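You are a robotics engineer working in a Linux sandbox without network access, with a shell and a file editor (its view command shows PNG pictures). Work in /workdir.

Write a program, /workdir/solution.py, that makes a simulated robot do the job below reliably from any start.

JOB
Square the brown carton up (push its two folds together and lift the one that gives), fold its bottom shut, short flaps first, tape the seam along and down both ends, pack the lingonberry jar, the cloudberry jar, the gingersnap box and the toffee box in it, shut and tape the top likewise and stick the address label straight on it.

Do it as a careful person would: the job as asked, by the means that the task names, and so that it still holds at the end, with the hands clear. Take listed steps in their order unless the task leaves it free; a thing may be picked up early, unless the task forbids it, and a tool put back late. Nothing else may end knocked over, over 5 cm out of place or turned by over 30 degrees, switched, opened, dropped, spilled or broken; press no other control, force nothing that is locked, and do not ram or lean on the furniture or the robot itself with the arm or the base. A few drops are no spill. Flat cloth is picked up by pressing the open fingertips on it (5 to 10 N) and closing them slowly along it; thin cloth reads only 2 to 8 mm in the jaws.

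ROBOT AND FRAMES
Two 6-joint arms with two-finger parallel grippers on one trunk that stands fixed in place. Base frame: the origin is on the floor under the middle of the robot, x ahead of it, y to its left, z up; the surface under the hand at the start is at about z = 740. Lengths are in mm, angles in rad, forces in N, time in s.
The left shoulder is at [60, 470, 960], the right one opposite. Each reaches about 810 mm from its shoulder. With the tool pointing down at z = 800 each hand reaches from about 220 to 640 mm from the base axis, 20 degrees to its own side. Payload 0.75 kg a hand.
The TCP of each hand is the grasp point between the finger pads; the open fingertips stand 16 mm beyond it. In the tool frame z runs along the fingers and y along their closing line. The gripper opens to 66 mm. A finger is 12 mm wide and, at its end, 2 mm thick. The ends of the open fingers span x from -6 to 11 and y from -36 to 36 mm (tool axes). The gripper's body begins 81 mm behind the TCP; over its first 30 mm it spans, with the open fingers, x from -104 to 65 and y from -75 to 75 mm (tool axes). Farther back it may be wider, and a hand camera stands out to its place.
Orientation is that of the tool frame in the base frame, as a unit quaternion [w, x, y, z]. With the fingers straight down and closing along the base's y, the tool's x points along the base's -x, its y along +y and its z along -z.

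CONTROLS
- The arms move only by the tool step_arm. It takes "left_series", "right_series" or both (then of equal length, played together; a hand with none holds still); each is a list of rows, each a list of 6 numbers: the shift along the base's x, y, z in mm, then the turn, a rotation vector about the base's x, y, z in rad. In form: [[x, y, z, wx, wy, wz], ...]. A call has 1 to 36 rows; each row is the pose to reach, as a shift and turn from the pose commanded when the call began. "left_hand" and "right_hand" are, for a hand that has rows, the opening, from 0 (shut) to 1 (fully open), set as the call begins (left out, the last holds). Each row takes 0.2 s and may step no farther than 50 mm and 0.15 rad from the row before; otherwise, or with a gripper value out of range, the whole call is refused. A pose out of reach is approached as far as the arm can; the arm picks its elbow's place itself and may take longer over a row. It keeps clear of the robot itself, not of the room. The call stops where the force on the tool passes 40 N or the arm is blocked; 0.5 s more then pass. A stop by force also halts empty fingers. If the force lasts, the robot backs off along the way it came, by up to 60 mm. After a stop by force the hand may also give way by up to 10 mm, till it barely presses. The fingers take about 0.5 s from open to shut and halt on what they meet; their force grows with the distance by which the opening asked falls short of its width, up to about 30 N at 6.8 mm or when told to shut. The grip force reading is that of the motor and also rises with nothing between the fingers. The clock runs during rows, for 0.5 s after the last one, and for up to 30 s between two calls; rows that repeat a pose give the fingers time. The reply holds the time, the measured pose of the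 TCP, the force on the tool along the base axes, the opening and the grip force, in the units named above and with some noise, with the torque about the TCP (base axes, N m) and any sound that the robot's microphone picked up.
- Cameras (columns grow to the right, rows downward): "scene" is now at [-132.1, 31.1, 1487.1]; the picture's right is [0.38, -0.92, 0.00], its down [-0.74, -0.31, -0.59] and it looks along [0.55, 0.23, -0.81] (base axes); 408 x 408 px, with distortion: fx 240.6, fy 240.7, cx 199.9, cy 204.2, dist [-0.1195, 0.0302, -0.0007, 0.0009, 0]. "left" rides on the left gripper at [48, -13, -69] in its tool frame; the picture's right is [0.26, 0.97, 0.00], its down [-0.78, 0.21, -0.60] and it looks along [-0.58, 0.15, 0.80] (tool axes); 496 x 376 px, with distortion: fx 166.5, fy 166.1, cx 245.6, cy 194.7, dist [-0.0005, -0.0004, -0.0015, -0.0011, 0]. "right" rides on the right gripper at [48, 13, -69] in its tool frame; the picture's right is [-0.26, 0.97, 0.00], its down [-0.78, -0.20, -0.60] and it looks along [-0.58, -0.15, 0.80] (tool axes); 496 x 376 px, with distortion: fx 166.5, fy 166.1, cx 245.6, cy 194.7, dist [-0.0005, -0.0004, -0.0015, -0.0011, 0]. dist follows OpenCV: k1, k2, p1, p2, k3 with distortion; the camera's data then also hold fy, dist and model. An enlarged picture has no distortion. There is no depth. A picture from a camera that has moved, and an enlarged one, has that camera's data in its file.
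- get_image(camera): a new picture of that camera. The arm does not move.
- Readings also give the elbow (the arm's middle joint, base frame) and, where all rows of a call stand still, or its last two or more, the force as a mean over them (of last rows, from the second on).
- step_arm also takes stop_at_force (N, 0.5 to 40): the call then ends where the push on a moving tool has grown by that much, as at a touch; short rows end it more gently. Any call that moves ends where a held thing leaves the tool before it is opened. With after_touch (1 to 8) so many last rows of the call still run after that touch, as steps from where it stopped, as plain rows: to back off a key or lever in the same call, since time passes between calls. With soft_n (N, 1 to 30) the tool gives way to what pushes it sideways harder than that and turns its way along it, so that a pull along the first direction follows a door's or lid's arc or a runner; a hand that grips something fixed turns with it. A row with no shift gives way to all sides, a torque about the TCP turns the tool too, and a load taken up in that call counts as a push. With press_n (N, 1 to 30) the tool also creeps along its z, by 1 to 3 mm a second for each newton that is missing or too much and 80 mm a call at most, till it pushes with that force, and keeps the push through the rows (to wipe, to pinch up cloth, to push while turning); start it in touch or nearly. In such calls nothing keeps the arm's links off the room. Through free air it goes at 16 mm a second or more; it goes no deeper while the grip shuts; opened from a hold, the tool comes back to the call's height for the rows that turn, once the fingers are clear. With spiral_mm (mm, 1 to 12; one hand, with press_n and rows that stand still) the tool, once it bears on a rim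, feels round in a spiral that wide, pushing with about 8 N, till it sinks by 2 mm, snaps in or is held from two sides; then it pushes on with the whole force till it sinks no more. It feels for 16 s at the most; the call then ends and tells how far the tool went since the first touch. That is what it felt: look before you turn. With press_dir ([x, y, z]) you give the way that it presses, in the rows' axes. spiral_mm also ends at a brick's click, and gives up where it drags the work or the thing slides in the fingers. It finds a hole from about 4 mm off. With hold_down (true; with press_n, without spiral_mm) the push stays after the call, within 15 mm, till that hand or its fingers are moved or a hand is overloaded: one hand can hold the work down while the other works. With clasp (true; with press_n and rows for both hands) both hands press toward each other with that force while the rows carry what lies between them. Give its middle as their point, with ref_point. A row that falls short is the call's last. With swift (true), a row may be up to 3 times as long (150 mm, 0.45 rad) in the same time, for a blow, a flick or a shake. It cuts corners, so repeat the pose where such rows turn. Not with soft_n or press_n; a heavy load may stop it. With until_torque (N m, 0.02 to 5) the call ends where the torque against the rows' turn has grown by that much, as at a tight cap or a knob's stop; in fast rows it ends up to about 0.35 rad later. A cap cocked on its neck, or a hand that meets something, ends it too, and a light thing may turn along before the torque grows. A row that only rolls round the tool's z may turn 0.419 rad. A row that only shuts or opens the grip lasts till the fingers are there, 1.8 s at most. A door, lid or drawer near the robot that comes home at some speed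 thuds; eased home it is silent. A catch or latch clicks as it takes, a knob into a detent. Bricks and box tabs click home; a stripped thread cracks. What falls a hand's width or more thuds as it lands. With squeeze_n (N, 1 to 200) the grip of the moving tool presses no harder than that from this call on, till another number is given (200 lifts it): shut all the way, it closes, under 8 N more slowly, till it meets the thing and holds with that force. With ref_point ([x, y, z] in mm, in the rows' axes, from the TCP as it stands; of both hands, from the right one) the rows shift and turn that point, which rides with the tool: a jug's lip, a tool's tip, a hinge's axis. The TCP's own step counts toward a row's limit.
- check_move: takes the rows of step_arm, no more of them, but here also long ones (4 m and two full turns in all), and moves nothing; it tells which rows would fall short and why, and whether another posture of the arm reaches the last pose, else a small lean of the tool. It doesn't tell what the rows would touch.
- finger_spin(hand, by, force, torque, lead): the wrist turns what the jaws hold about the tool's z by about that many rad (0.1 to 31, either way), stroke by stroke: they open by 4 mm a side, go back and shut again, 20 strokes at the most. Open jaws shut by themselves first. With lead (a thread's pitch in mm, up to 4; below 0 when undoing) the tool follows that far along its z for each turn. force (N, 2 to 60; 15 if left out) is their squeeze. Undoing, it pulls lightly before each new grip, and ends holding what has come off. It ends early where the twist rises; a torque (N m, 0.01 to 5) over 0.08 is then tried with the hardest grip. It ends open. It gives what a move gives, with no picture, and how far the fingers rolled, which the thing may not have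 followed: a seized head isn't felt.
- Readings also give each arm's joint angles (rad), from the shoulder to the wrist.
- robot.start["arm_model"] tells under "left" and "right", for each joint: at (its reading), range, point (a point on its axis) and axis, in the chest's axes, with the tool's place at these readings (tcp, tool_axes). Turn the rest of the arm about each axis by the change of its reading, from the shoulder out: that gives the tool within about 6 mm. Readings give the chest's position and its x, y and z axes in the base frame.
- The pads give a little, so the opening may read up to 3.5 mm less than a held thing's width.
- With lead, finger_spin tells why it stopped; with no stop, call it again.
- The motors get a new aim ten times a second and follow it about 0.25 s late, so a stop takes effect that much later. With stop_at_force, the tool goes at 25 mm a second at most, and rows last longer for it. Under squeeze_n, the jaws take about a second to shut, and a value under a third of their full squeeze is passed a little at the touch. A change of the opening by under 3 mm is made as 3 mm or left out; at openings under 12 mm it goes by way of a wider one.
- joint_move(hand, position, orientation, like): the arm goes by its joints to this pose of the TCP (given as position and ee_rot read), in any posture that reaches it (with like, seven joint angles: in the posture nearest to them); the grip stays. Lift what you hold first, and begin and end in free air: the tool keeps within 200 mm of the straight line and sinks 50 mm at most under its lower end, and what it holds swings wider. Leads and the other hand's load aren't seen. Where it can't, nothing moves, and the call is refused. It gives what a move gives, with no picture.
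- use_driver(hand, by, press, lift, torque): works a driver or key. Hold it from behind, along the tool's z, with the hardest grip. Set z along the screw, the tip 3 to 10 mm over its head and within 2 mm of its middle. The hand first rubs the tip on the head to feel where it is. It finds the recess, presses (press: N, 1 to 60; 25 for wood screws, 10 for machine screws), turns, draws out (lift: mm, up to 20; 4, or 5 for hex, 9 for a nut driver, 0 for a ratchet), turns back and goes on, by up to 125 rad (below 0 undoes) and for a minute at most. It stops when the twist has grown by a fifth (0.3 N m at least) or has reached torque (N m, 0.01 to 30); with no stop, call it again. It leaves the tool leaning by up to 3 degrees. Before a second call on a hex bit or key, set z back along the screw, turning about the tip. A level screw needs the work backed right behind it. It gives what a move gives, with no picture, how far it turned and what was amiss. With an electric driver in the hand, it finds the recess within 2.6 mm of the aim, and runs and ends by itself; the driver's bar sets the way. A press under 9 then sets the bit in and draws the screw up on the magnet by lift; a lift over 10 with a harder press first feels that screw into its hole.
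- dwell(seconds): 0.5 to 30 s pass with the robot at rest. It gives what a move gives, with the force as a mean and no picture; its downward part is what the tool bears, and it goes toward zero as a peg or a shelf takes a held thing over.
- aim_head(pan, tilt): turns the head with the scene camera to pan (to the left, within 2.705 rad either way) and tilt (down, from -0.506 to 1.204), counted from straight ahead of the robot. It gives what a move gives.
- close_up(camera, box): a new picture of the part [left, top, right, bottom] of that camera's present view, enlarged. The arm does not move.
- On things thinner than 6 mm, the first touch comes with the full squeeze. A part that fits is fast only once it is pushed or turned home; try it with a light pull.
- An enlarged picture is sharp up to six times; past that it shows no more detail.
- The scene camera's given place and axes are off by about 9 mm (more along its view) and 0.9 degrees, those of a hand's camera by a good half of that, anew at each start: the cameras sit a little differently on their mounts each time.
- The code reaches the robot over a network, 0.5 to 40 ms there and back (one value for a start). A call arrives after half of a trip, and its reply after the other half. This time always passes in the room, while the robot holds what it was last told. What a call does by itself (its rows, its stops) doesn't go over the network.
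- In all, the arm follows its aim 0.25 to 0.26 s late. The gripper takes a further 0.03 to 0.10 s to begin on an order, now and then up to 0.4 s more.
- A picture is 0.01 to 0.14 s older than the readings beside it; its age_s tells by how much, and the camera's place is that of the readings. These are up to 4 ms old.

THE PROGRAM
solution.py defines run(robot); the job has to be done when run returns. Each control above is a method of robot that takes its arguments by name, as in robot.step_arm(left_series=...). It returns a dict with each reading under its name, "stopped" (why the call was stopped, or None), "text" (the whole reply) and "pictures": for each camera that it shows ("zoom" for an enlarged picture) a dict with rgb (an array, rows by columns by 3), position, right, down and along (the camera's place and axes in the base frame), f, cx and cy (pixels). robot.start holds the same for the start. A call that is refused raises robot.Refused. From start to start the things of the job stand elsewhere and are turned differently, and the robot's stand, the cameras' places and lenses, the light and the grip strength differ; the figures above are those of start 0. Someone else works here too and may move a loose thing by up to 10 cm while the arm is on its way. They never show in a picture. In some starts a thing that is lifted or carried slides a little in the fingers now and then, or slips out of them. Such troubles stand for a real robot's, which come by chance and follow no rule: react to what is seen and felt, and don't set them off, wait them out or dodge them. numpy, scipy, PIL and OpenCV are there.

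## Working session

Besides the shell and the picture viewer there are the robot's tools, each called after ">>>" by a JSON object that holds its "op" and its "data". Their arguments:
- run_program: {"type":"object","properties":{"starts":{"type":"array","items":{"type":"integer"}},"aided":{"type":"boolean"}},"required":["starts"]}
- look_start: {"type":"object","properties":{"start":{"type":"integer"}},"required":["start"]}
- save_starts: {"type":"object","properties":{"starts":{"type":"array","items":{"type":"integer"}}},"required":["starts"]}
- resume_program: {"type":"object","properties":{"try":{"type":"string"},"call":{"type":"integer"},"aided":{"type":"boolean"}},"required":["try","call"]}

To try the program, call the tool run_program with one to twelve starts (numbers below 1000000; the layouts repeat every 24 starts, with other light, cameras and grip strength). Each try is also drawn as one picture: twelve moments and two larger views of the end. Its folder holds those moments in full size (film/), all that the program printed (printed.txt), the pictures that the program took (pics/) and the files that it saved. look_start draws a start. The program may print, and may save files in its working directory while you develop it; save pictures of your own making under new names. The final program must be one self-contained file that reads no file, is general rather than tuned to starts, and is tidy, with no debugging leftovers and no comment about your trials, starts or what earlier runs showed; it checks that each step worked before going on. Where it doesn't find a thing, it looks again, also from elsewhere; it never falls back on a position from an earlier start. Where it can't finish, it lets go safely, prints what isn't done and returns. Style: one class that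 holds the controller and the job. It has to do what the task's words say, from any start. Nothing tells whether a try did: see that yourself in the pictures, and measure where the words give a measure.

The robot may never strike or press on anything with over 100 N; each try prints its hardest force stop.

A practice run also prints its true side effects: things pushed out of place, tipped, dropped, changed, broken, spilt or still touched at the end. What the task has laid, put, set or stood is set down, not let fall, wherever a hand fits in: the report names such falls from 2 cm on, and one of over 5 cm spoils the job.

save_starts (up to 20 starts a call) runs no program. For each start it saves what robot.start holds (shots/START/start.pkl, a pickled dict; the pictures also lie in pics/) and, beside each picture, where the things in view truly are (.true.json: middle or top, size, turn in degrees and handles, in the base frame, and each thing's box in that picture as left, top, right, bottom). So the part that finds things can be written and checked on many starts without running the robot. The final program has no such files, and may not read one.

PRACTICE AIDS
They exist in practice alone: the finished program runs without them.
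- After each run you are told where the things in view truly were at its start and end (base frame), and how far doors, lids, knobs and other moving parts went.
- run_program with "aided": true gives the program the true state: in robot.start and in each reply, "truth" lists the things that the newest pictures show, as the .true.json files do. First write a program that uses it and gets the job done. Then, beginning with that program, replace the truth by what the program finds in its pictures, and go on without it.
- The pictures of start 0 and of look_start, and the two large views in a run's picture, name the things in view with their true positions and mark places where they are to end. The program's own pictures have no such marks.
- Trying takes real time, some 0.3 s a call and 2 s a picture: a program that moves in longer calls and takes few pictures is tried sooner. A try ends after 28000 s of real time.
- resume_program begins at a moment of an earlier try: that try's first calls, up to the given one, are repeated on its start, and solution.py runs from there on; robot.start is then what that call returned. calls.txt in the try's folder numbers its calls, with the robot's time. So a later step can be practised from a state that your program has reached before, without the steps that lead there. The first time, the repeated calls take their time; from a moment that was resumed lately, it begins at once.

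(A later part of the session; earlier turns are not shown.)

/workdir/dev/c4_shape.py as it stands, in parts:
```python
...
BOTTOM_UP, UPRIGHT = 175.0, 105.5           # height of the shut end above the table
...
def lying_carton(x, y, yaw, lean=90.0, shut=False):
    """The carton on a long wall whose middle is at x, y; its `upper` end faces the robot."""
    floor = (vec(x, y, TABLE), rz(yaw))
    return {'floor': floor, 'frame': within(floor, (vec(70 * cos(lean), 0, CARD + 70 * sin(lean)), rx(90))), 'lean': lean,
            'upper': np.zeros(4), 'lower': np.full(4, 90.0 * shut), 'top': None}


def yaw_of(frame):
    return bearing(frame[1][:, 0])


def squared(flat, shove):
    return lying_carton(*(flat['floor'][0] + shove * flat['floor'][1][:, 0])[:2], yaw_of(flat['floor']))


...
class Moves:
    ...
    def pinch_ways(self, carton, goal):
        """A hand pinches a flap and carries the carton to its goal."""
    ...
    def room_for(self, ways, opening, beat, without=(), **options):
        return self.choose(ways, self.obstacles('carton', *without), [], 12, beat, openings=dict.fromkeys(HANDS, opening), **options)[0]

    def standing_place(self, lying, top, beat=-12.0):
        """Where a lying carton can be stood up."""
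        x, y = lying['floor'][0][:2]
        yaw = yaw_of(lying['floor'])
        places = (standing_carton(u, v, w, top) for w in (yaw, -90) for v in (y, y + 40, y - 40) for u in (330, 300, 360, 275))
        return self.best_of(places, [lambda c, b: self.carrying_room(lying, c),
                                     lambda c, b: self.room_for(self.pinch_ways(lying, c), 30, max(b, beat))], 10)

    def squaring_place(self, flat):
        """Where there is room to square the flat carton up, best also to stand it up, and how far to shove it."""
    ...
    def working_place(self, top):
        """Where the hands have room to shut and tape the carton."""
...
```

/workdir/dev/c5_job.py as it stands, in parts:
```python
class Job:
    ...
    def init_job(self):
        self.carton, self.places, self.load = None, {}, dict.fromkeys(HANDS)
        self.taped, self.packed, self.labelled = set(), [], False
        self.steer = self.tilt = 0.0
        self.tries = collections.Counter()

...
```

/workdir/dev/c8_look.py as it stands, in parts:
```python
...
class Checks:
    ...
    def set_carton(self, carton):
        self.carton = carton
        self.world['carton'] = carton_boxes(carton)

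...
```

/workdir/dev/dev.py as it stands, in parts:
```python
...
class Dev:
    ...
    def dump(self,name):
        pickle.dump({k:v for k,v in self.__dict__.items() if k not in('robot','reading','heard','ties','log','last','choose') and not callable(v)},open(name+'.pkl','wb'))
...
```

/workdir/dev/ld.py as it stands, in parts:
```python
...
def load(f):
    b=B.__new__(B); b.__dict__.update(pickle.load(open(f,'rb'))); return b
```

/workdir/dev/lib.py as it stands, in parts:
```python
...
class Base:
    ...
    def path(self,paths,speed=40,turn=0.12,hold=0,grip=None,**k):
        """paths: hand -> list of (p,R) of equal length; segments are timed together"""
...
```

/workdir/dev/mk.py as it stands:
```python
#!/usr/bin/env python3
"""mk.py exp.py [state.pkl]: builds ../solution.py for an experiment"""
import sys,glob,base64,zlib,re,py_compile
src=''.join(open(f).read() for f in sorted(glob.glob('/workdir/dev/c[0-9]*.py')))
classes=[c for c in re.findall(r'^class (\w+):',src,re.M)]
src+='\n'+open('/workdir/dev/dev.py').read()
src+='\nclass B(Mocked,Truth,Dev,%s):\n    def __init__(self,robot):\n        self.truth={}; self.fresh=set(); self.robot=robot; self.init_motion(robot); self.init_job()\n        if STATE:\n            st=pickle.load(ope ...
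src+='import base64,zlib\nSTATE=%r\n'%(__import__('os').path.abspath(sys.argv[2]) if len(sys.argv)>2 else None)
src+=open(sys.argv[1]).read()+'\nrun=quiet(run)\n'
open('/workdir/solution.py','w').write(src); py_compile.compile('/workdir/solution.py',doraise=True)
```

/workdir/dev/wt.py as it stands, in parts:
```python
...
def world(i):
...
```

```bash
cd /workdir/dev; cat > sp.py <<'EOF'
from wt import *
import os,time
def flat_of(b):
    c=b.c0; return lying_carton(*c['centre'][:2],c['yaw'],2)
if __name__=='__main__':
  for i in map(int,sys.argv[1:]):
    b=world(i); f='/tmp/sp%d.pkl'%i; b.init_job(); t0=time.time(); flat=flat_of(b); b.set_carton(flat)
    if not os.path.exists(f): pickle.dump((b.squaring_place(flat),b.working_place(BOTTOM_UP)),open(f,'wb'))
    (r,(c,shove)),(wr,w)=pickle.load(open(f,'rb')); sq=squared(c,shove); b.set_carton(sq)
    sr,sp=b.standing_place(sq,BOTTOM_UP)
    print(i,'flat',flat['floor'][0][:2],'%.0f'%yaw_of(flat['floor']),'sq %.0f'%r,sq['floor'][0][:2].round(),'%.0f'%yaw_of(sq['floor']),'shove',shove,'stand %.0f'%sr,sp and sp['floor'][0][:2].round(),'pinch %.0f'%b.room_for(b.pinch_ways(sq,sq),30,-30),'work %.0f'%wr,w['floor'][0][:2],'%.0f'%yaw_of(w['floor']),'%.0fs'%(time.time()-t0),flush=True)
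EOF
(python3 sp.py $(seq 0 11) > /tmp/a.txt 2>&1 & python3 sp.py $(seq 12 23) > /tmp/b.txt 2>&1; wait); cat /tmp/a.txt /tmp/b.txt
```

```text
0 flat [310. -20.] -90 sq 11 [361. -67.] -70 shove 45 stand -1 [330. -67.] pinch -1 work 17 [ 360. -140.] -50 15s
1 flat [ 383. -115.] -77 sq 12 [ 444. -119.] -77 shove 45 stand 16 [ 300. -119.] pinch 38 work 17 [ 360. -140.] -50 10s
2 flat [416. -94.] -120 sq 9 [406. -89.] -70 shove 0 stand 15 [275. -89.] pinch 20 work 16 [ 360. -140.] -50 28s
3 flat [ 407. -109.] -109 sq 10 [ 386. -151.] -80 shove 45 stand -1 [ 300. -151.] pinch -1 work 16 [ 360. -140.] -50 21s
4 flat [468.   2.] -96 sq 9 [421. -44.] -70 shove 45 stand 15 [300. -84.] pinch 33 work 17 [ 360. -140.] -50 21s
5 flat [ 440. -160.] -99 sq 10 [ 430. -204.] -90 shove 45 stand 11 [ 300. -204.] pinch 11 work 16 [ 360. -140.] -50 5s
6 flat [ 388. -152.] -80 sq 9 [ 430. -216.] -90 shove 45 stand 11 [ 300. -216.] pinch 11 work 16 [ 360. -140.] -50 7s
7 flat [ 352. -208.] -103 sq 8 [ 350. -251.] -90 shove 45 stand -12 None pinch -29 work 14 [ 360. -160.] -42 26s
8 flat [ 442. -133.] -89 sq 14 [ 418. -134.] -80 shove 0 stand 14 [ 300. -134.] pinch 14 work 16 [ 360. -140.] -50 5s
9 flat [ 360. -170.] -90 sq 8 [ 466. -195.] -80 shove 45 stand 9 [ 330. -195.] pinch 26 work 16 [ 360. -140.] -50 6s
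10 flat [ 390. -224.] -64 sq 7 [ 439. -244.] -64 shove 45 stand 7 [ 330. -244.] pinch 22 work 16 [ 360. -160.] -50 15s
11 flat [ 335. -137.] -113 sq 7 [ 380. -198.] -113 shove 45 stand -12 None pinch 8 work 14 [ 360. -140.] -50 134s
12 flat [307. -50.] -79 sq 9 [414. -14.] -100 shove 45 stand 12 [275. -14.] pinch 12 work 17 [ 360. -140.] -50 21s
13 flat [ 348. -205.] -83 sq 4 [ 346. -290.] -80 shove 45 stand -12 None pinch -30 work 11 [ 360. -180.] -42 34s
14 flat [413. -78.] -80 sq 8 [406. -81.] -70 shove 0 stand 17 [275. -81.] pinch 20 work 17 [ 360. -140.] -50 8s
15 flat [ 337. -141.] -82 sq 13 [ 370. -205.] -90 shove 45 stand -12 None pinch -14 work 16 [ 360. -140.] -50 24s
16 flat [ 347. -224.] -119 sq -6 [ 410. -240.] -90 shove 45 stand -12 None pinch -12 work 11 [ 360. -180.] -42 118s
17 flat [ 320. -175.] -73 sq 10 [ 426. -217.] -80 shove 45 stand -12 None pinch -3 work 17 [ 360. -140.] -50 18s
18 flat [403.  -3.] -100 sq 10 [430. -87.] -90 shove 45 stand 11 [300. -87.] pinch 11 work 16 [ 360. -140.] -50 7s
19 flat [380.  26.] -79 sq 10 [426. -38.] -80 shove 45 stand 14 [300. -38.] pinch 17 work 17 [ 360. -140.] -50 7s
20 flat [ 438. -160.] -75 sq 7 [ 430. -203.] -90 shove 45 stand 11 [ 300. -203.] pinch 11 work 16 [ 360. -140.] -50 16s
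21 flat [ 487. -205.] -75 sq 9 [ 438. -184.] -80 shove 0 stand 10 [ 275. -144.] pinch 15 work 16 [ 360. -140.] -50 9s
22 flat [ 380. -128.] -105 sq 8 [ 430. -171.] -90 shove 45 stand 10 [ 330. -171.] pinch 11 work 16 [ 360. -140.] -50 3s
23 flat [467. -70.] -73 sq 9 [426. -92.] -80 shove 45 stand 10 [ 275. -132.] pinch 17 work 16 [ 360. -140.] -50 6s
```

```bash
cd /workdir/dev; wc -l *.py; cat go.sh; cat e.sh; cat c4_shape.py
```

```text
     7 a_.py
   269 c0_geom.py
   210 c1_motion.py
   148 c2_cal.py
   228 c3_plan.py
   520 c4_shape.py
   595 c5_job.py
   222 c6_see.py
    87 c7_fit.py
   172 c8_look.py
    60 cal.py
    13 cl.py
     7 cp.py
   163 dev.py
    22 ds.py
    28 e1.py
    25 e10.py
    28 e11.py
    14 e12.py
    20 e13.py
    21 e14.py
    20 e15.py
    22 e16.py
    16 e17.py
    16 e18.py
    31 e19.py
    28 e2.py
    17 e20.py
    19 e21.py
    22 e22.py
    31 e23.py
    20 e24.py
    15 e25.py
    29 e26.py
    20 e27.py
    29 e28.py
    12 e29.py
    22 e3.py
    24 e30.py
    33 e31.py
     7 e32.py
     9 e33.py
    32 e34.py
    19 e35.py
     5 e36.py
    11 e37.py
    16 e4.py
    27 e5.py
    26 e7.py
    19 e8.py
    33 e9.py
     5 ed.py
     2 f1.py
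    19 f2.py
    25 f3.py
    25 f4.py
    22 f5.py
     9 f6.py
    32 f7.py
    16 f8.py
    52 fit.py
    17 fr.py
    17 g1.py
    16 g2.py
    26 g3.py
    16 g4.py
     8 im.py
    26 lay.py
     5 ld.py
   116 lib.py
    10 mk.py
    54 mock.py
    22 mont.py
    12 p1.py
    12 p10.py
     5 p11.py
     8 p2.py
    18 p3.py
    17 p4.py
    11 p5.py
    37 p6.py
    15 p7.py
    14 p8.py
    17 p9.py
    23 pk.py
    16 plot.py
     9 q1.py
    14 q2.py
    15 q3.py
    10 q4.py
    34 q5.py
    15 q6.py
    10 q7.py
    11 q8.py
     9 ro.py
    11 sp.py
    22 sq.py
    18 st.py
    14 st2.py
    29 st3.py
    32 st4.py
    49 st5.py
    32 st6.py
    29 st7.py
    19 st8.py
    12 sv.py
    21 t1.py
    25 t2.py
     5 t3.py
    11 t4.py
    15 tools.py
    25 top.py
    29 tp.py
    13 tr.py
    11 tt.py
    13 tv.py
    13 v1.py
    19 v2.py
    44 wt.py
     8 x1.py
     8 x2.py
    22 x3.py
    50 xv.py
  4960 total
#!/bin/bash
# go.sh 'python settings' [state] [exp.py]
(echo "$1"; cat /workdir/dev/${3:-f1.py}) > /tmp/exp.py; cd /workdir/dev; python3 mk.py /tmp/exp.py $2
#!/bin/bash
cd /workdir/dev; (echo "from ed import *"; cat) | python3 -

CARD = 3.5
SIZES = dict(zip(ITEMS, (vec(85, 50, 40), vec(70, 45, 35), vec(52, 52, 66), vec(52, 52, 66))))
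SIDES = ('near', 'right', 'far', 'left')
END = 103.5                                 # from the carton's middle to the outside of an end wall
BOTTOM_UP, UPRIGHT = 175.0, 105.5           # height of the shut end above the table
ROLLER, ROLLER_RADIUS = vec(141.5, -50.5, 0), 12.0
FIRST, LAST = 158.0, -168.0                 # where the roller begins and ends on the carton's outline
SPLAYED = vec(-58, 0, -58, 0)                # where the flaps rest while the carton is packed
ASTRIDE = 58.0                              # the opening of the hand that folds the bottom's first long flap
TAPING = {'left': 1, 'right': -1}           # the sides to which the wrists are bent
FLAT = 12.0                                 # the lean up to which the carton counts as flat
ROLLS = (0, 9, -9, 18, -18, 25, -25)         # how far the hand may be rolled to take a box
GAPE = 12.0                                 # how much wider than an item the hand opens
HANDLE = 22.0                               # the width of the tape gun's handle
LABEL = vec(76, 114)
LABEL_PLACE = -26.0                         # how far from the seam its middle goes
LABEL_PINCH = 14.0                          # how far the fingertips reach onto it
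GUN_HEIGHT = 29.0                           # of its middle plane when it lies on its side
GUN = [block((-153, -29, -18), (-14, -7, 18)), block((-14, -16, -27), (94, 33, 29)), block((16, -46, -27), (64, 63, 29)),
       block((-2, -34, -27), (82, 51, 29)), block((70, -45, -29), (135, -20, 29)), block((128, -63, -29), (154, -26, 29))]
GUN_PINCH = (vec(-38, -18, -4), tool(180))  # the hand on the handle, its camera toward the nose
GUN_GRASP = relative(GUN_PINCH, (np.zeros(3), np.eye(3)))


def lying_carton(x, y, yaw, lean=90.0, shut=False):
    """The carton on a long wall whose middle is at x, y; its `upper` end faces the robot."""
    floor = (vec(x, y, TABLE), rz(yaw))
    return {'floor': floor, 'frame': within(floor, (vec(70 * cos(lean), 0, CARD + 70 * sin(lean)), rx(90))), 'lean': lean,
            'upper': np.zeros(4), 'lower': np.full(4, 90.0 * shut), 'top': None}


def yaw_of(frame):
    return bearing(frame[1][:, 0])


def squared(flat, shove):
    return lying_carton(*(flat['floor'][0] + shove * flat['floor'][1][:, 0])[:2], yaw_of(flat['floor']))


def item_boxes(name, frame):
    x, y, z = SIZES[name] / 2
    if 'jar' in name:
        return placed(frame, [(np.zeros(3), rz(a), vec(x, 0.42 * y, z)) for a in (0, 45, 90, 135)])
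    return placed(frame, [block((-x, -y, -z), (x, y, z))])


def standing_carton(x, y, yaw, top, upper=(0, 0, 0, 0), lean=90.0):
    floor = (vec(x, y, TABLE), rz(yaw))
    return {'floor': floor, 'frame': raised(floor, top - 54), 'lean': lean, 'upper': vec(*upper),
            'lower': np.full(4, 90.0 * (top == UPRIGHT)), 'top': top}


def carton_panels(carton):
    """Walls and flaps as boxes, by side and part."""
    slant = 70 * vec(cos(carton['lean']), sin(carton['lean']), 0)
    panels = {}
    for k, side in enumerate(SIDES):
        long, way = k % 2 == 0, 1 if k in (1, 2) else -1
        half, height = (100, 50.5) if long else (70, 47.0)
        wall = within(carton['frame'], (way * (slant if long else vec(100, 0, 0)),
                                        rz(180 * (k // 2) + (0 if long else carton['lean']))))
        panels[side, 'wall'] = placed(wall, [block((-half, -CARD, -height), (half, 0, height))])[0]
        for part, way in (('upper', 1), ('lower', -1)):
            hinge = within(wall, (way * height * UP, rx(-way * carton[part][k])))
            panels[side, part] = placed(hinge, [block((2.5 - half, -CARD, 0), (half - 2.5, 0, 70 * way))])[0]
    return panels


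def carton_boxes(carton, *without):
    """The carton's panels, but for the upper flaps of the sides named."""
    return [b for (side, part), b in carton_panels(carton).items() if part != 'upper' or side not in without]


def on_floor(carton, poses):
    """A list of {hand: pose} in the carton's floor frame as a path for each hand."""
    return {h: [within(carton['floor'], p[h]) for p in poses] for h in poses[0]}


def lifted(poses, by):
    return {h: raised(p, by) for h, p in poses.items()}


def facing(hand, dip, skew=0.0, roll=0.0):
    """Tool axes, in the carton's floor frame, of a hand that points at the carton from its own end."""
    return tool(90 + 90 * SIDE[hand] + skew, dip, roll)


def carried(carton, goal, lift):
    """The carton's frames on the way to a goal frame, with its lowest edge `lift` above the table."""
    corners = (skin(carton_boxes(carton), 500) - carton['frame'][0]) @ carton['frame'][1]
    frames = [between(carton['frame'], goal, part) for part in np.linspace(0, 1, 9)]
    return [carton['frame'], *[(vec(*p[:2], TABLE + lift - (corners @ r[2]).min()), r) for p, r in frames], goal]


def outline(top, way):
    """The roller's middle, and the outward normal, `way` mm from the middle of the seam, over the edge and down the end."""
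    flat, radius = END - 6, ROLLER_RADIUS + 5
    angle = np.clip((abs(way) - flat) / radius, 0, math.pi / 2)
    normal = vec(np.sign(way) * math.sin(angle), 0, math.cos(angle))
    down = max(0.0, abs(way) - flat - radius * math.pi / 2)
    return vec(np.clip(way, -flat, flat), 0, top - 5 - down) + radius * normal, normal


def leading(axes, normal, spots):
    """Of the tool's spots the one that first meets a face with this normal."""
    return min(spots, key=lambda s: normal @ axes @ vec(*s))


def span(frames, carton):
    """Points on the carton at each of its frames."""
    points = (skin(carton_boxes(carton), 45) - carton['frame'][0]) @ carton['frame'][1]
    return np.array([p + points @ r.T for p, r in frames])


class Moves:
    # ------------------------------------------------- the hands at the carton
    # Poses are in the carton's floor frame: x along it to the right, y away from the robot, z up from the table.

    @staticmethod
    def at_fold(hand, lean, squeeze, shove, across, dip, skew):
        """The left fingertips stop the left fold, and the right ones push the right fold up along its arc, while both
        shove the carton to the right. Past square, it rocks up on its right lower edge between them."""
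        rock = np.interp(lean, (108, 150), (0, 34))
        along, out = (vec(cos(a), 0, sin(a)) for a in (lean - rock, lean - rock + 90))
        if hand == 'left':
            dip = np.interp(lean, (30, 80, 90, 112, 150), (dip, 42, 42, 37, 15))
            point = vec(min(0, 1.3 * squeeze) - np.interp(lean, (45, 88), (200, 202)), 0, 10.5 * cos(dip))
            if lean > 88:
                point = 200 * vec(-cos(rock), 0, sin(rock)) + 11 * along + 0.5 * out + 4 * UP
        else:
            dip, skew = np.interp(lean, (10, 30), (dip, 55)), np.interp(lean, (20, 80), (skew, 0))
            point = 140 * along + vec(-squeeze, 0, 2)
            if lean > 88:
                point = np.interp(lean, (115, 135), (140, 130)) * along + 3 * out + 4 * UP
        return reaching(vec(100 + np.interp(lean, (30, 80), (0, shove)), across, 0) + point, facing(hand, dip, -SIDE[hand] * skew), TOE)

    @staticmethod
    def on_flat(hand, x, dip, skew):
        return reaching(vec(x, 0, np.interp(x, (-100, 40), (7, 12))), facing(hand, dip, skew), HEEL)

    @staticmethod
    def at_short_flap(hand, top, angle, skew):
        """The upper finger of the open hand on a short flap; the lower one stays outside the wall."""
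        dip, radius = np.interp(angle, (90, 135, 145), (58, 66, 70)), np.interp(angle, (90, 105), (52, 50))
        side = SIDE[hand]
        axes = facing(hand, dip, skew, 90 * side)
        normal = vec(side * cos(angle), 0, sin(angle))
        point = vec(side * (100 - radius * sin(angle)), 0, top - 7 + radius * cos(angle)) + CARD * normal
        return reaching(point, axes, leading(axes, normal, [(5, y * np.sign(axes[2, 1]), TIP) for y in (33, 35)]))

    @staticmethod
    def at_long_flap(hand, top, angle, radius, side, skew, dip, inside=False):
        """The shut hand on the near flap (side -1) or on the far one. A flap that leans out is lifted by its edge."""
        axes = facing(hand, dip, skew * side * SIDE[hand])
        normal = vec(0, side * cos(angle), sin(angle))
        point = vec(SIDE[hand] * np.interp(angle, (45, 80), (0, 8)), side * (70 - radius * sin(angle)), top - CARD + radius * cos(angle))
        corners = [(x, y, TIP) for x in (TOE[0], HEEL[0]) for y in (-3, 3)]
        if inside:
            return reaching(point, axes, leading(axes, -normal, corners))
        if angle < 0:
            point, normal = vec(0, side * (70 - 76 * sin(angle)), top - CARD + 70 * cos(angle) + radius - 70), vec(0, side, 0)
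        return reaching(point + CARD * normal, axes, leading(axes, normal, corners))

    @staticmethod
    def astride(hand, top, angle, radius, side, skew, dip):
        """The inner finger of the open hand on a long flap; the outer one, lower down, keeps the wall from giving way."""
        axes = rx(-22 * side) @ facing(hand, dip, skew * side * SIDE[hand])
        normal = vec(0, side * cos(angle), sin(angle))
        point = vec(SIDE[hand] * 6, side * (70 - radius * sin(angle)), top - CARD + radius * cos(angle)) + CARD * normal
        inner = -side * np.sign(axes[1, 1]) * (ASTRIDE / 2 + 1)
        return reaching(point, axes, leading(axes, normal, [(x, inner, TIP) for x in (TOE[0], HEEL[0])]))

    @staticmethod
    def on_top(top, height, x, y, skew, dip):
        """The open left hand on the shut flaps."""
        return reaching(vec(x, y, top + height), facing('left', dip, skew), HEEL)

    @staticmethod
    def at_seam(grasp, top, way, lean, off=0.0, y=0.0, tilt=0.0):
        """The right hand with the gun's roller `off` the carton's outline; at lean 0 the gun's nose points down.
        On the left end wall, a tilt lifts the wrist."""
        middle, normal = outline(top, way)
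        axes = rx(-np.interp(lean, (35, 60), (0, tilt))) @ np.column_stack([(sin(lean), 0, -cos(lean)), (cos(lean), 0, sin(lean)), (0, -1, 0)])
        return carrier((middle + off * normal + vec(0, y, 0) - axes @ ROLLER, axes), grasp)

    def cutting(self, grasp, top):
        """The gun so far above the tape's end that its blade has cut the tape."""
        return raised(self.at_seam(grasp, top, LAST, 65, 22), 150)

    @staticmethod
    def at_end_wall(hand, frame, rolling, gap, roll, tilt):
        """The fingertips at an end wall of the carton in this frame. If it is rolled, only the right hand rolls with it."""
        normal = SIDE[hand] * frame[1][:, 0]
        axes = (frame[1] if rolling and hand == 'right' else rz(yaw_of(frame))) @ facing(hand, 0, 0, -SIDE[hand] * roll) @ ry(tilt)
        point = frame[0] + frame[1] @ (vec(0, -24, 16) if rolling else vec(0, 10, 0)) + (END + gap) * normal
        return reaching(point, axes, leading(axes, normal, [TOE, HEEL]))

    # ------------------------------------------------------------ the variants

    @staticmethod
    def ways_of_each(carton, keys, poses):
        """For each hand its variants: poses(hand, *key) in the carton's floor frame, entered from above."""
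        def ways(hand):
            for key in keys[hand]:
                path = [within(carton['floor'], p) for p in poses(hand, *key)]
                yield key, [raised(path[0], 55), *path]
        return {h: ways(h) for h in keys}

    def drag_ways(self, carton, goal):
        """Fingertips press on the flat carton and drag it; it takes both hands to turn it."""
        frames = [relative(carton['floor'], between(carton['floor'], goal['floor'], t)) for t in np.linspace(0, 1, 5)]
        spots = {'left': -40, 'right': 160} if abs(yaw_of(frames[-1])) > 5 else {'right': 80}
        frames = frames if len(spots) == 2 else [(position, np.eye(3)) for position, _ in frames]
        keys = {h: [(x, d, s) for d in (70, 55, 45) for s in (0, 25, 50, -25)] for h, x in spots.items()}
        return self.ways_of_each(carton, keys, lambda h, *key: [within(f, self.on_flat(h, *key)) for f in frames])

    def square_ways(self, carton, shove):
        def ways(across):
            keys = {h: [(across, d, s) for s in (0, 20, 38) for d in dips] for h, dips in (('left', (66, 62)), ('right', (55, 62)))}
            return self.ways_of_each(carton, keys, lambda h, *key: [self.at_fold(h, *s, shove, *key) for s in stations])

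        stations = [(carton['lean'], -14)] + [s for s in ((10, 8), (30, 5), (80, 2), (110, 0), (130, 0), (146, 0)) if s[0] > carton['lean']]
        return tuple(map(ways, (0, -25, 25)))

    def short_flap_ways(self, carton):
        return self.ways_of_each(carton, dict.fromkeys(HANDS, ((0,), (12,), (-12,), (-22,))),
                                 lambda h, skew: [self.at_short_flap(h, carton['top'], a, skew) for a in (-25, 30, 90, 135, 160)])

    def long_flap_path(self, carton, hand, side, skew, dip, x=0.0):
        top, start = carton['top'], min(0, carton['upper'][1 + side])
< truncated lines 362-425 >
...ach), room)
                k = np.argmax(rooms + 0.05 * np.minimum(apart, 50))
                best = max(best, (rooms[k], lean, tilt, holds[k]), key=lambda b: b[0])
        return best

    def pinch_ways(self, carton, goal):
        """A hand pinches a flap and carries the carton to its goal."""
        frames = carried(carton, goal['frame'], 12)
        panels = carton_panels(carton)
        pinches = [(h, 2, 0, facing(h, dip)) for h in HANDS[::-1] for dip in (70, 55, 85)]
        if carton['top'] is None:
            pinches += [(h, 2 - SIDE[h], across * SIDE[h], rx(-90) @ tool(90, dip)) for h in HANDS[::-1]
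                        for dip, across in ((48, -13), (35, 5), (25, 25))]
        for key, (hand, k, across, axes) in enumerate(pinches):
            pinch = within(relative(carton['frame'], panels[SIDES[k], 'upper']), (vec(across, 0, 18), rz(-90 * k) @ axes))
            path = [within(f, pinch) for f in frames]
            entry = backed((path[0][0] + 20 * carton['frame'][1][:, 2], path[0][1]), 36)
            yield key, {hand: [entry, *path, raised(path[-1], 50)]}

    def clasp_ways(self, carton, goal):
        """The hands clasp the carton by its ends and take it to where it is to lie; if it stands, they roll it away from the robot."""
        rolling = carton['top'] is not None
        frames = carried(carton, (goal['frame'][0], goal['frame'][1] @ rx(180 * rolling)), 16 if rolling else 9)

        def ways(hand):
            keys = [(roll, tilt) for tilt in (48, 56, 40) for roll in (0, 25, -25)]
            for key in ((90, 33), (90, 24), (90, 42), (60, 33), (-90, -33), (-60, -30)) if rolling and hand == 'right' else keys:
                path = [self.at_end_wall(hand, f, rolling, gap, *key) for f, gap in ((frames[0], 22), *zip(frames, [0] * 11), (frames[-1], 22))]
                yield key, [raised(path[0], 40), *path, raised(path[-1], 40)]
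        return {h: ways(h) for h in HANDS}

    @staticmethod
    def gun_ways(gun, grasp=GUN_GRASP):
        """The right hand takes the lying gun by its handle and rolls it up on its nose, so that it can't swivel."""
        for skew, lean in ((0, 0), (6, 0), (-6, 0), (6, 6), (12, 6), (12, 12), (16, 16), (-12, 0)):
            path = [carrier((vec(*gun[0][:2], TABLE + 63 * sin(a) + GUN_HEIGHT * cos(a)), gun[1] @ rx(a)), grasp) for a in (0, 22, 34, 46, 58, 66)]
            first = path[0][0] + 20 * sin(lean) * UP, gun[1] @ rx(lean) @ rz(skew) @ gun[1].T @ path[0][1]
            yield (skew, lean), {'right': [raised(first, 70), first, *path[1:-1], raised(path[-1], 130)]}

    @staticmethod
    def item_grasp(name, dip):
        """The tool's pose in an item's frame."""
        return vec(0, 0, SIZES[name][2] / 2 - (12 if 'jar' in name else 7)), tool(0, dip)

    def item_ways(self, hand, name, frame, dips, rolls):
        """Down onto an item, or onto its place, from above. A box may be taken with the hand rolled to one side."""
        toward = bearing(frame[0] - shoulder_of(hand))
        yaws = toward + np.arange(0, 360, 30) if 'jar' in name else yaw_of(frame) + vec(0, 180)
        for roll, dip in itertools.product((0,) if 'jar' in name else rolls, dips):
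            for yaw in sorted(yaws, key=lambda a: abs(wrap(a - toward))):
                position, axes = within((frame[0], rz(yaw)), self.item_grasp(name, dip))
                pose = position, rz(yaw) @ rx(roll) @ rz(-yaw) @ axes
                yield dip, {hand: [raised(pose, 75), pose]}

    def packing_ways(self, name, dip):
        """The jars go in the middle, and the boxes at the ends, where the hand has to lean inward with them."""
        half, end = SIZES[name] / 2, 1 - 2 * (len(self.packed) % 2)
        for heading in (90, -90):
            if 'jar' in name:
                frames = [(vec(0, y * end, 5 + half[2]), rz(heading)) for y in (32, 30)]
            else:
                frames = [within((vec(x * end, y * np.sign(heading), 8), ry(-lean * end)), (vec(end * half[1], 0, half[2]), rz(heading)))
                          for x, lean in ((42, 22), (39, 22), (41, 26), (38, 18)) for y in (60 - half[0], 50 - half[0])]
            for frame in frames:
                frame = within(self.carton['floor'], frame)
                pose = within(frame, self.item_grasp(name, dip))
                yield frame, {'right': [raised(pose, 185), raised(pose, 60), pose]}

    @staticmethod
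    def label_grasp(skew, dip, roll):
        """The tool's pose in the frame of the label's pinched end; x runs along the label."""
        return reaching(np.zeros(3), tool(skew, dip, roll), (4, 0, TIP))

    def peel_ways(self, label):
        """The left hand pinches the end of the label that hangs over the feeder's edge, and draws it off."""
        end = within(label, (vec(0, LABEL_PINCH - LABEL[1] / 2, 0), rz(90)))
        for dip, skew, roll in itertools.product((12, 20), (0, -15, 15, -30, 30, -45), (90, -90)):
            pose = within(end, self.label_grasp(skew, dip, roll))
            path = [raised(backed(pose, 45), 30), backed(pose, 45), pose, raised(pose, 60), raised(pose, 130)]
            yield (skew, dip, roll), {'left': path}

    def over_top(self, key, y, height, slope, x=0.0):
        """The left hand with the label's pinched end at a height over the carton, and the label sloping down from it."""
        end = vec(x + LABEL_PINCH - LABEL[1] / 2, y, UPRIGHT + height), ry(slope)
        return within(end, self.label_grasp(*key))

    def on_label(self, x, y, skew, dip):
        return reaching(vec(x, y, UPRIGHT), facing('right', dip, skew), HEEL)

    def wipe_ways(self, y):
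        for dip, skew in itertools.product((55, 65, 45), (0, 12, -12)):
            yield (skew, dip), {'right': [within(self.carton['floor'], self.on_label(x, y, skew, dip)) for x in (50, -52)]}

    # -------------------------------------------------------------- the places

    def foot_room(self, carton, frames, without=()):
        """How far the carton keeps from other things at these frames."""
        return gaps(span(frames, carton), self.obstacles('carton', *without)).min()

    def carrying_room(self, carton, goal):
        """The room on the way to a goal; the carton needn't keep farther from anything than it is now."""
        frames = carried(carton, goal['frame'], 12)
        return min(self.foot_room(carton, frames[1:]) + max(5, 15 - self.foot_room(carton, frames[:1])), self.foot_room(goal, frames[-1:]) + 5)

    @staticmethod
    def best_of(candidates, tests, enough, least=-12.0):
        """The first candidate that has enough room in all tests, else the one with the most: its room and itself."""
        best = (least, None)
        for candidate in candidates:
            room = np.inf
            for test in tests:
                room = min(room, test(candidate, best[0] + 1))
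                if room <= best[0] + 1.5:
                    break
            else:
                best = (room, candidate)
                if room >= enough:
                    break
        return best

    def room_for(self, ways, opening, beat, without=(), **options):
        return self.choose(ways, self.obstacles('carton', *without), [], 12, beat, openings=dict.fromkeys(HANDS, opening), **options)[0]

    def standing_place(self, lying, top, beat=-12.0):
        """Where a lying carton can be stood up."""
        x, y = lying['floor'][0][:2]
        yaw = yaw_of(lying['floor'])
        places = (standing_carton(u, v, w, top) for w in (yaw, -90) for v in (y, y + 40, y - 40) for u in (330, 300, 360, 275))
        return self.best_of(places, [lambda c, b: self.carrying_room(lying, c),
                                     lambda c, b: self.room_for(self.pinch_ways(lying, c), 30, max(b, beat))], 10)

    def squaring_place(self, flat):
        """Where there is room to square the flat carton up, best also to stand it up, and how far to shove it."""
        x, y = within(flat['floor'], (vec(70, 0, 0), np.eye(3)))[0][:2]
        yaw = yaw_of(flat['floor'])
        moves = sorted(itertools.product(range(310, 491, 20), range(-160, 161, 20), {-90, -80, -70, -100, yaw}),
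                       key=lambda m: math.hypot(m[0] - 440, m[1], 2 * (m[2] - yaw), 2 * (m[2] + 80)))
        places = [lying_carton(u - 70 * cos(w), y + v - 70 * sin(w), w, flat['lean']) for u, v, w in moves]
        least = min(self.foot_room(flat, [flat['frame']]) - 1, 8)
        places = [flat] + [c for c in places if self.foot_room(flat, [between(flat['frame'], c['frame'], t) for t in (0.3, 0.6, 1)]) >= least]
        tests = [lambda c, b: self.room_for(self.square_ways(*c), 0, b),
                 lambda c, b: np.inf if c[0] is flat else self.room_for(self.drag_ways(flat, c[0]), 66, b),
                 lambda c, b: self.foot_room(squared(*c), [squared(*c)['frame']]) - 5,
                 lambda c, b: self.standing_place(squared(*c), BOTTOM_UP, b)[0]]
        best = self.best_of(((c, shove) for c in places if c['floor'][0][0] > 400 for shove in (45, 0, 80)), tests, 7, 4)
        return best if best[1] else self.best_of(((c, shove) for c in places for shove in (45, 0, 80)), tests[:3], 7)

    def turning_place(self, lying, top):
        """Where the lying carton can be stood up: where it lies, or else where it can be carried."""
        y = lying['floor'][0][1]
        places = (lying_carton(u, y + v, w, lying['lean'], top == UPRIGHT)
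                  for v in (0, 50, -50, 100) for w in (-45, -25, -70) for u in (400, 430, 370, 460))
        return self.best_of(itertools.chain([lying], places), [
            lambda c, b: np.inf if c is lying else self.carrying_room(lying, c),
            lambda c, b: np.inf if c is lying else self.room_for(self.clasp_ways(lying, c), 32, b, kink=0.4),
            lambda c, b: self.standing_place(c, top, b)[0] + 6 * (c is lying)], 11)

    def lying_place(self, carton, beat=-12.0):
        """Where the carton, its bottom taped, can be rolled over and then stood up."""
        y = carton['floor'][0][1]
        places = (lying_carton(u, y + v, w, shut=True) for w in (-70, -85) for v in (-30, 0, -70) for u in (420, 400, 445, 380, 470))
        return self.best_of(places, [
            lambda c, b: self.foot_room(carton, carried(carton, (c['frame'][0], c['frame'][1] @ rx(180)), 16)[1:]) + 5,
            lambda c, b: self.room_for(self.clasp_ways(carton, c), 32, max(b, beat), kink=0.4),
            lambda c, b: self.standing_place(c, UPRIGHT, max(b, beat))[0]], 10)

    def working_place(self, top):
        """Where the hands have room to shut and tape the carton."""
        gone = ITEMS if top == UPRIGHT else ()
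        free = self.obstacles('carton', 'gun', *gone)
        grips = {'left': 66, 'right': 22}
        shut = lambda c: {**c, 'upper': np.full(4, 90.0)}
        opened = lambda c: {**c, 'upper': SPLAYED * (top == UPRIGHT)}
        tests = [lambda c, b: self.foot_room(c, [c['frame']]) + 5,
                 lambda c, b: self.room_for(self.pinch_ways(c, c), 30, b - 5) + 5,
                 lambda c, b: self.last_end_way(shut(c), GUN_GRASP, free, min(b, 14))[0],
                 lambda c, b: self.room_for(self.short_flap_ways(c), 66, b, gone) + 5,
                 lambda c, b: max(self.second_flap_rooms(opened(c), gone).values()) + 5,
                 lambda c, b: self.room_for(self.first_flap_ways(opened(c), gone), 50, b - 5, gone) + 5,
                 lambda c, b: self.choose(self.first_end_ways(shut(c), GUN_GRASP), free, carton_boxes(shut(c)), 20, b, openings=grips,
                                          held={'right': placed(GUN_GRASP, GUN)}, bends=TAPING)[0]]
        if top == BOTTOM_UP:
            tests.append(lambda c, b: self.lying_place(shut(c), b - 5)[0] + 5)
        else:
            tests.append(lambda c, b: self.room_for(self.splay_ways(c), 0, b - 5) + 5)
        spots = sorted(itertools.product(range(300, 421, 20), range(-220, -39, 20), (-42, -50, -58, -66)),
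                       key=lambda s: math.hypot(s[0] - 360, s[1] + 130, 4 * (s[2] + 50)))
        return self.best_of((standing_carton(*s, top) for s in spots), tests, 11 if top == BOTTOM_UP else 6.5)

    def item_in_hand(self, name, dip):
        return placed(relative(self.item_grasp(name, dip), (np.zeros(3), np.eye(3))), [block(-SIZES[name] / 2, SIZES[name] / 2)])

    def ways_in(self, name):
        """For each dip of the right hand that leaves it about the most room in the carton: the item's place and the path."""
        sides = [b for (_, part), b in carton_panels(self.carton).items() if part != 'lower']
        found = {dip: self.choose(self.packing_ways(name, dip), self.obstacles('carton', name) + sides, [], 6, bends={'right': 1},
                                  openings={'right': SIZES[name][1] + 8}, held={'right': [] if 'jar' in name else self.item_in_hand(name, dip)})
                 for dip in (78, 85, 70, 62)}
        least = min(4, max(f[0] for f in found.values()) - 1)
        return {dip: (f[1], f[2]['right']) for dip, f in found.items() if f[0] >= least}

    def item_room(self, hand, name, frame, dips, beat=-np.inf, rolls=(0,)):
        return self.choose(self.item_ways(hand, name, frame, dips, rolls), self.obstacles(name), [], 6, beat,
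                           openings={hand: SIZES[name][1] + GAPE}, bends={hand: 1})

    def free_places(self, name, spots, apart):
        """The item's frames at those spots where it stands firmly, on the table or on the board, and apart from other things."""
        half, others = SIZES[name] / 2, self.obstacles(name, 'board')
        for (x, y), yaw in itertools.product(spots, (0,) if 'jar' in name else (-90, -65, -115, -40)):
            points = vec(x, y, TABLE + 4) + skin([block(-half * (1, 1, 0), half * (1, 1, 0))], 30) @ rz(yaw).T
            beside = gaps(points[:, None], self.world['board']).min() > 10
            if beside or gaps((points[:, None] + vec(x, y, TABLE + 4)) / 2, self.world['board']).max() < -3.9:
                if gaps((points + 15 * UP)[None], others, 100.0)[0] > apart:
                    yield vec(x, y, TABLE + 8 * (not beside) + half[2]), rz(yaw)

    def passing_place(self, name, left, right):
        """Where the left hand can set an item down for the right hand to take it, each at one of its dips."""
        spots = sorted(itertools.product(range(240, 481, 15), range(-210, 151, 15)), key=lambda p: math.hypot(p[0] - 300, p[1]))
        return self.best_of(self.free_places(name, spots, 18), [lambda f, b: self.item_room('right', name, f, right, b)[0],
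                                                                lambda f, b: self.item_room('left', name, f, left, b)[0]], 6)

    def spare_place(self, name, dips):
        """Where the left hand can set an item down out of everything's way."""
        start = self.things[name][0]
        spots = sorted(itertools.product(range(270, 511, 20), range(120, 601, 20)), key=lambda p: math.dist(p, start[:2]))
        return self.best_of(self.free_places(name, spots, 75), [lambda f, b: self.item_room('left', name, f, dips, b)[0]], 6)
```

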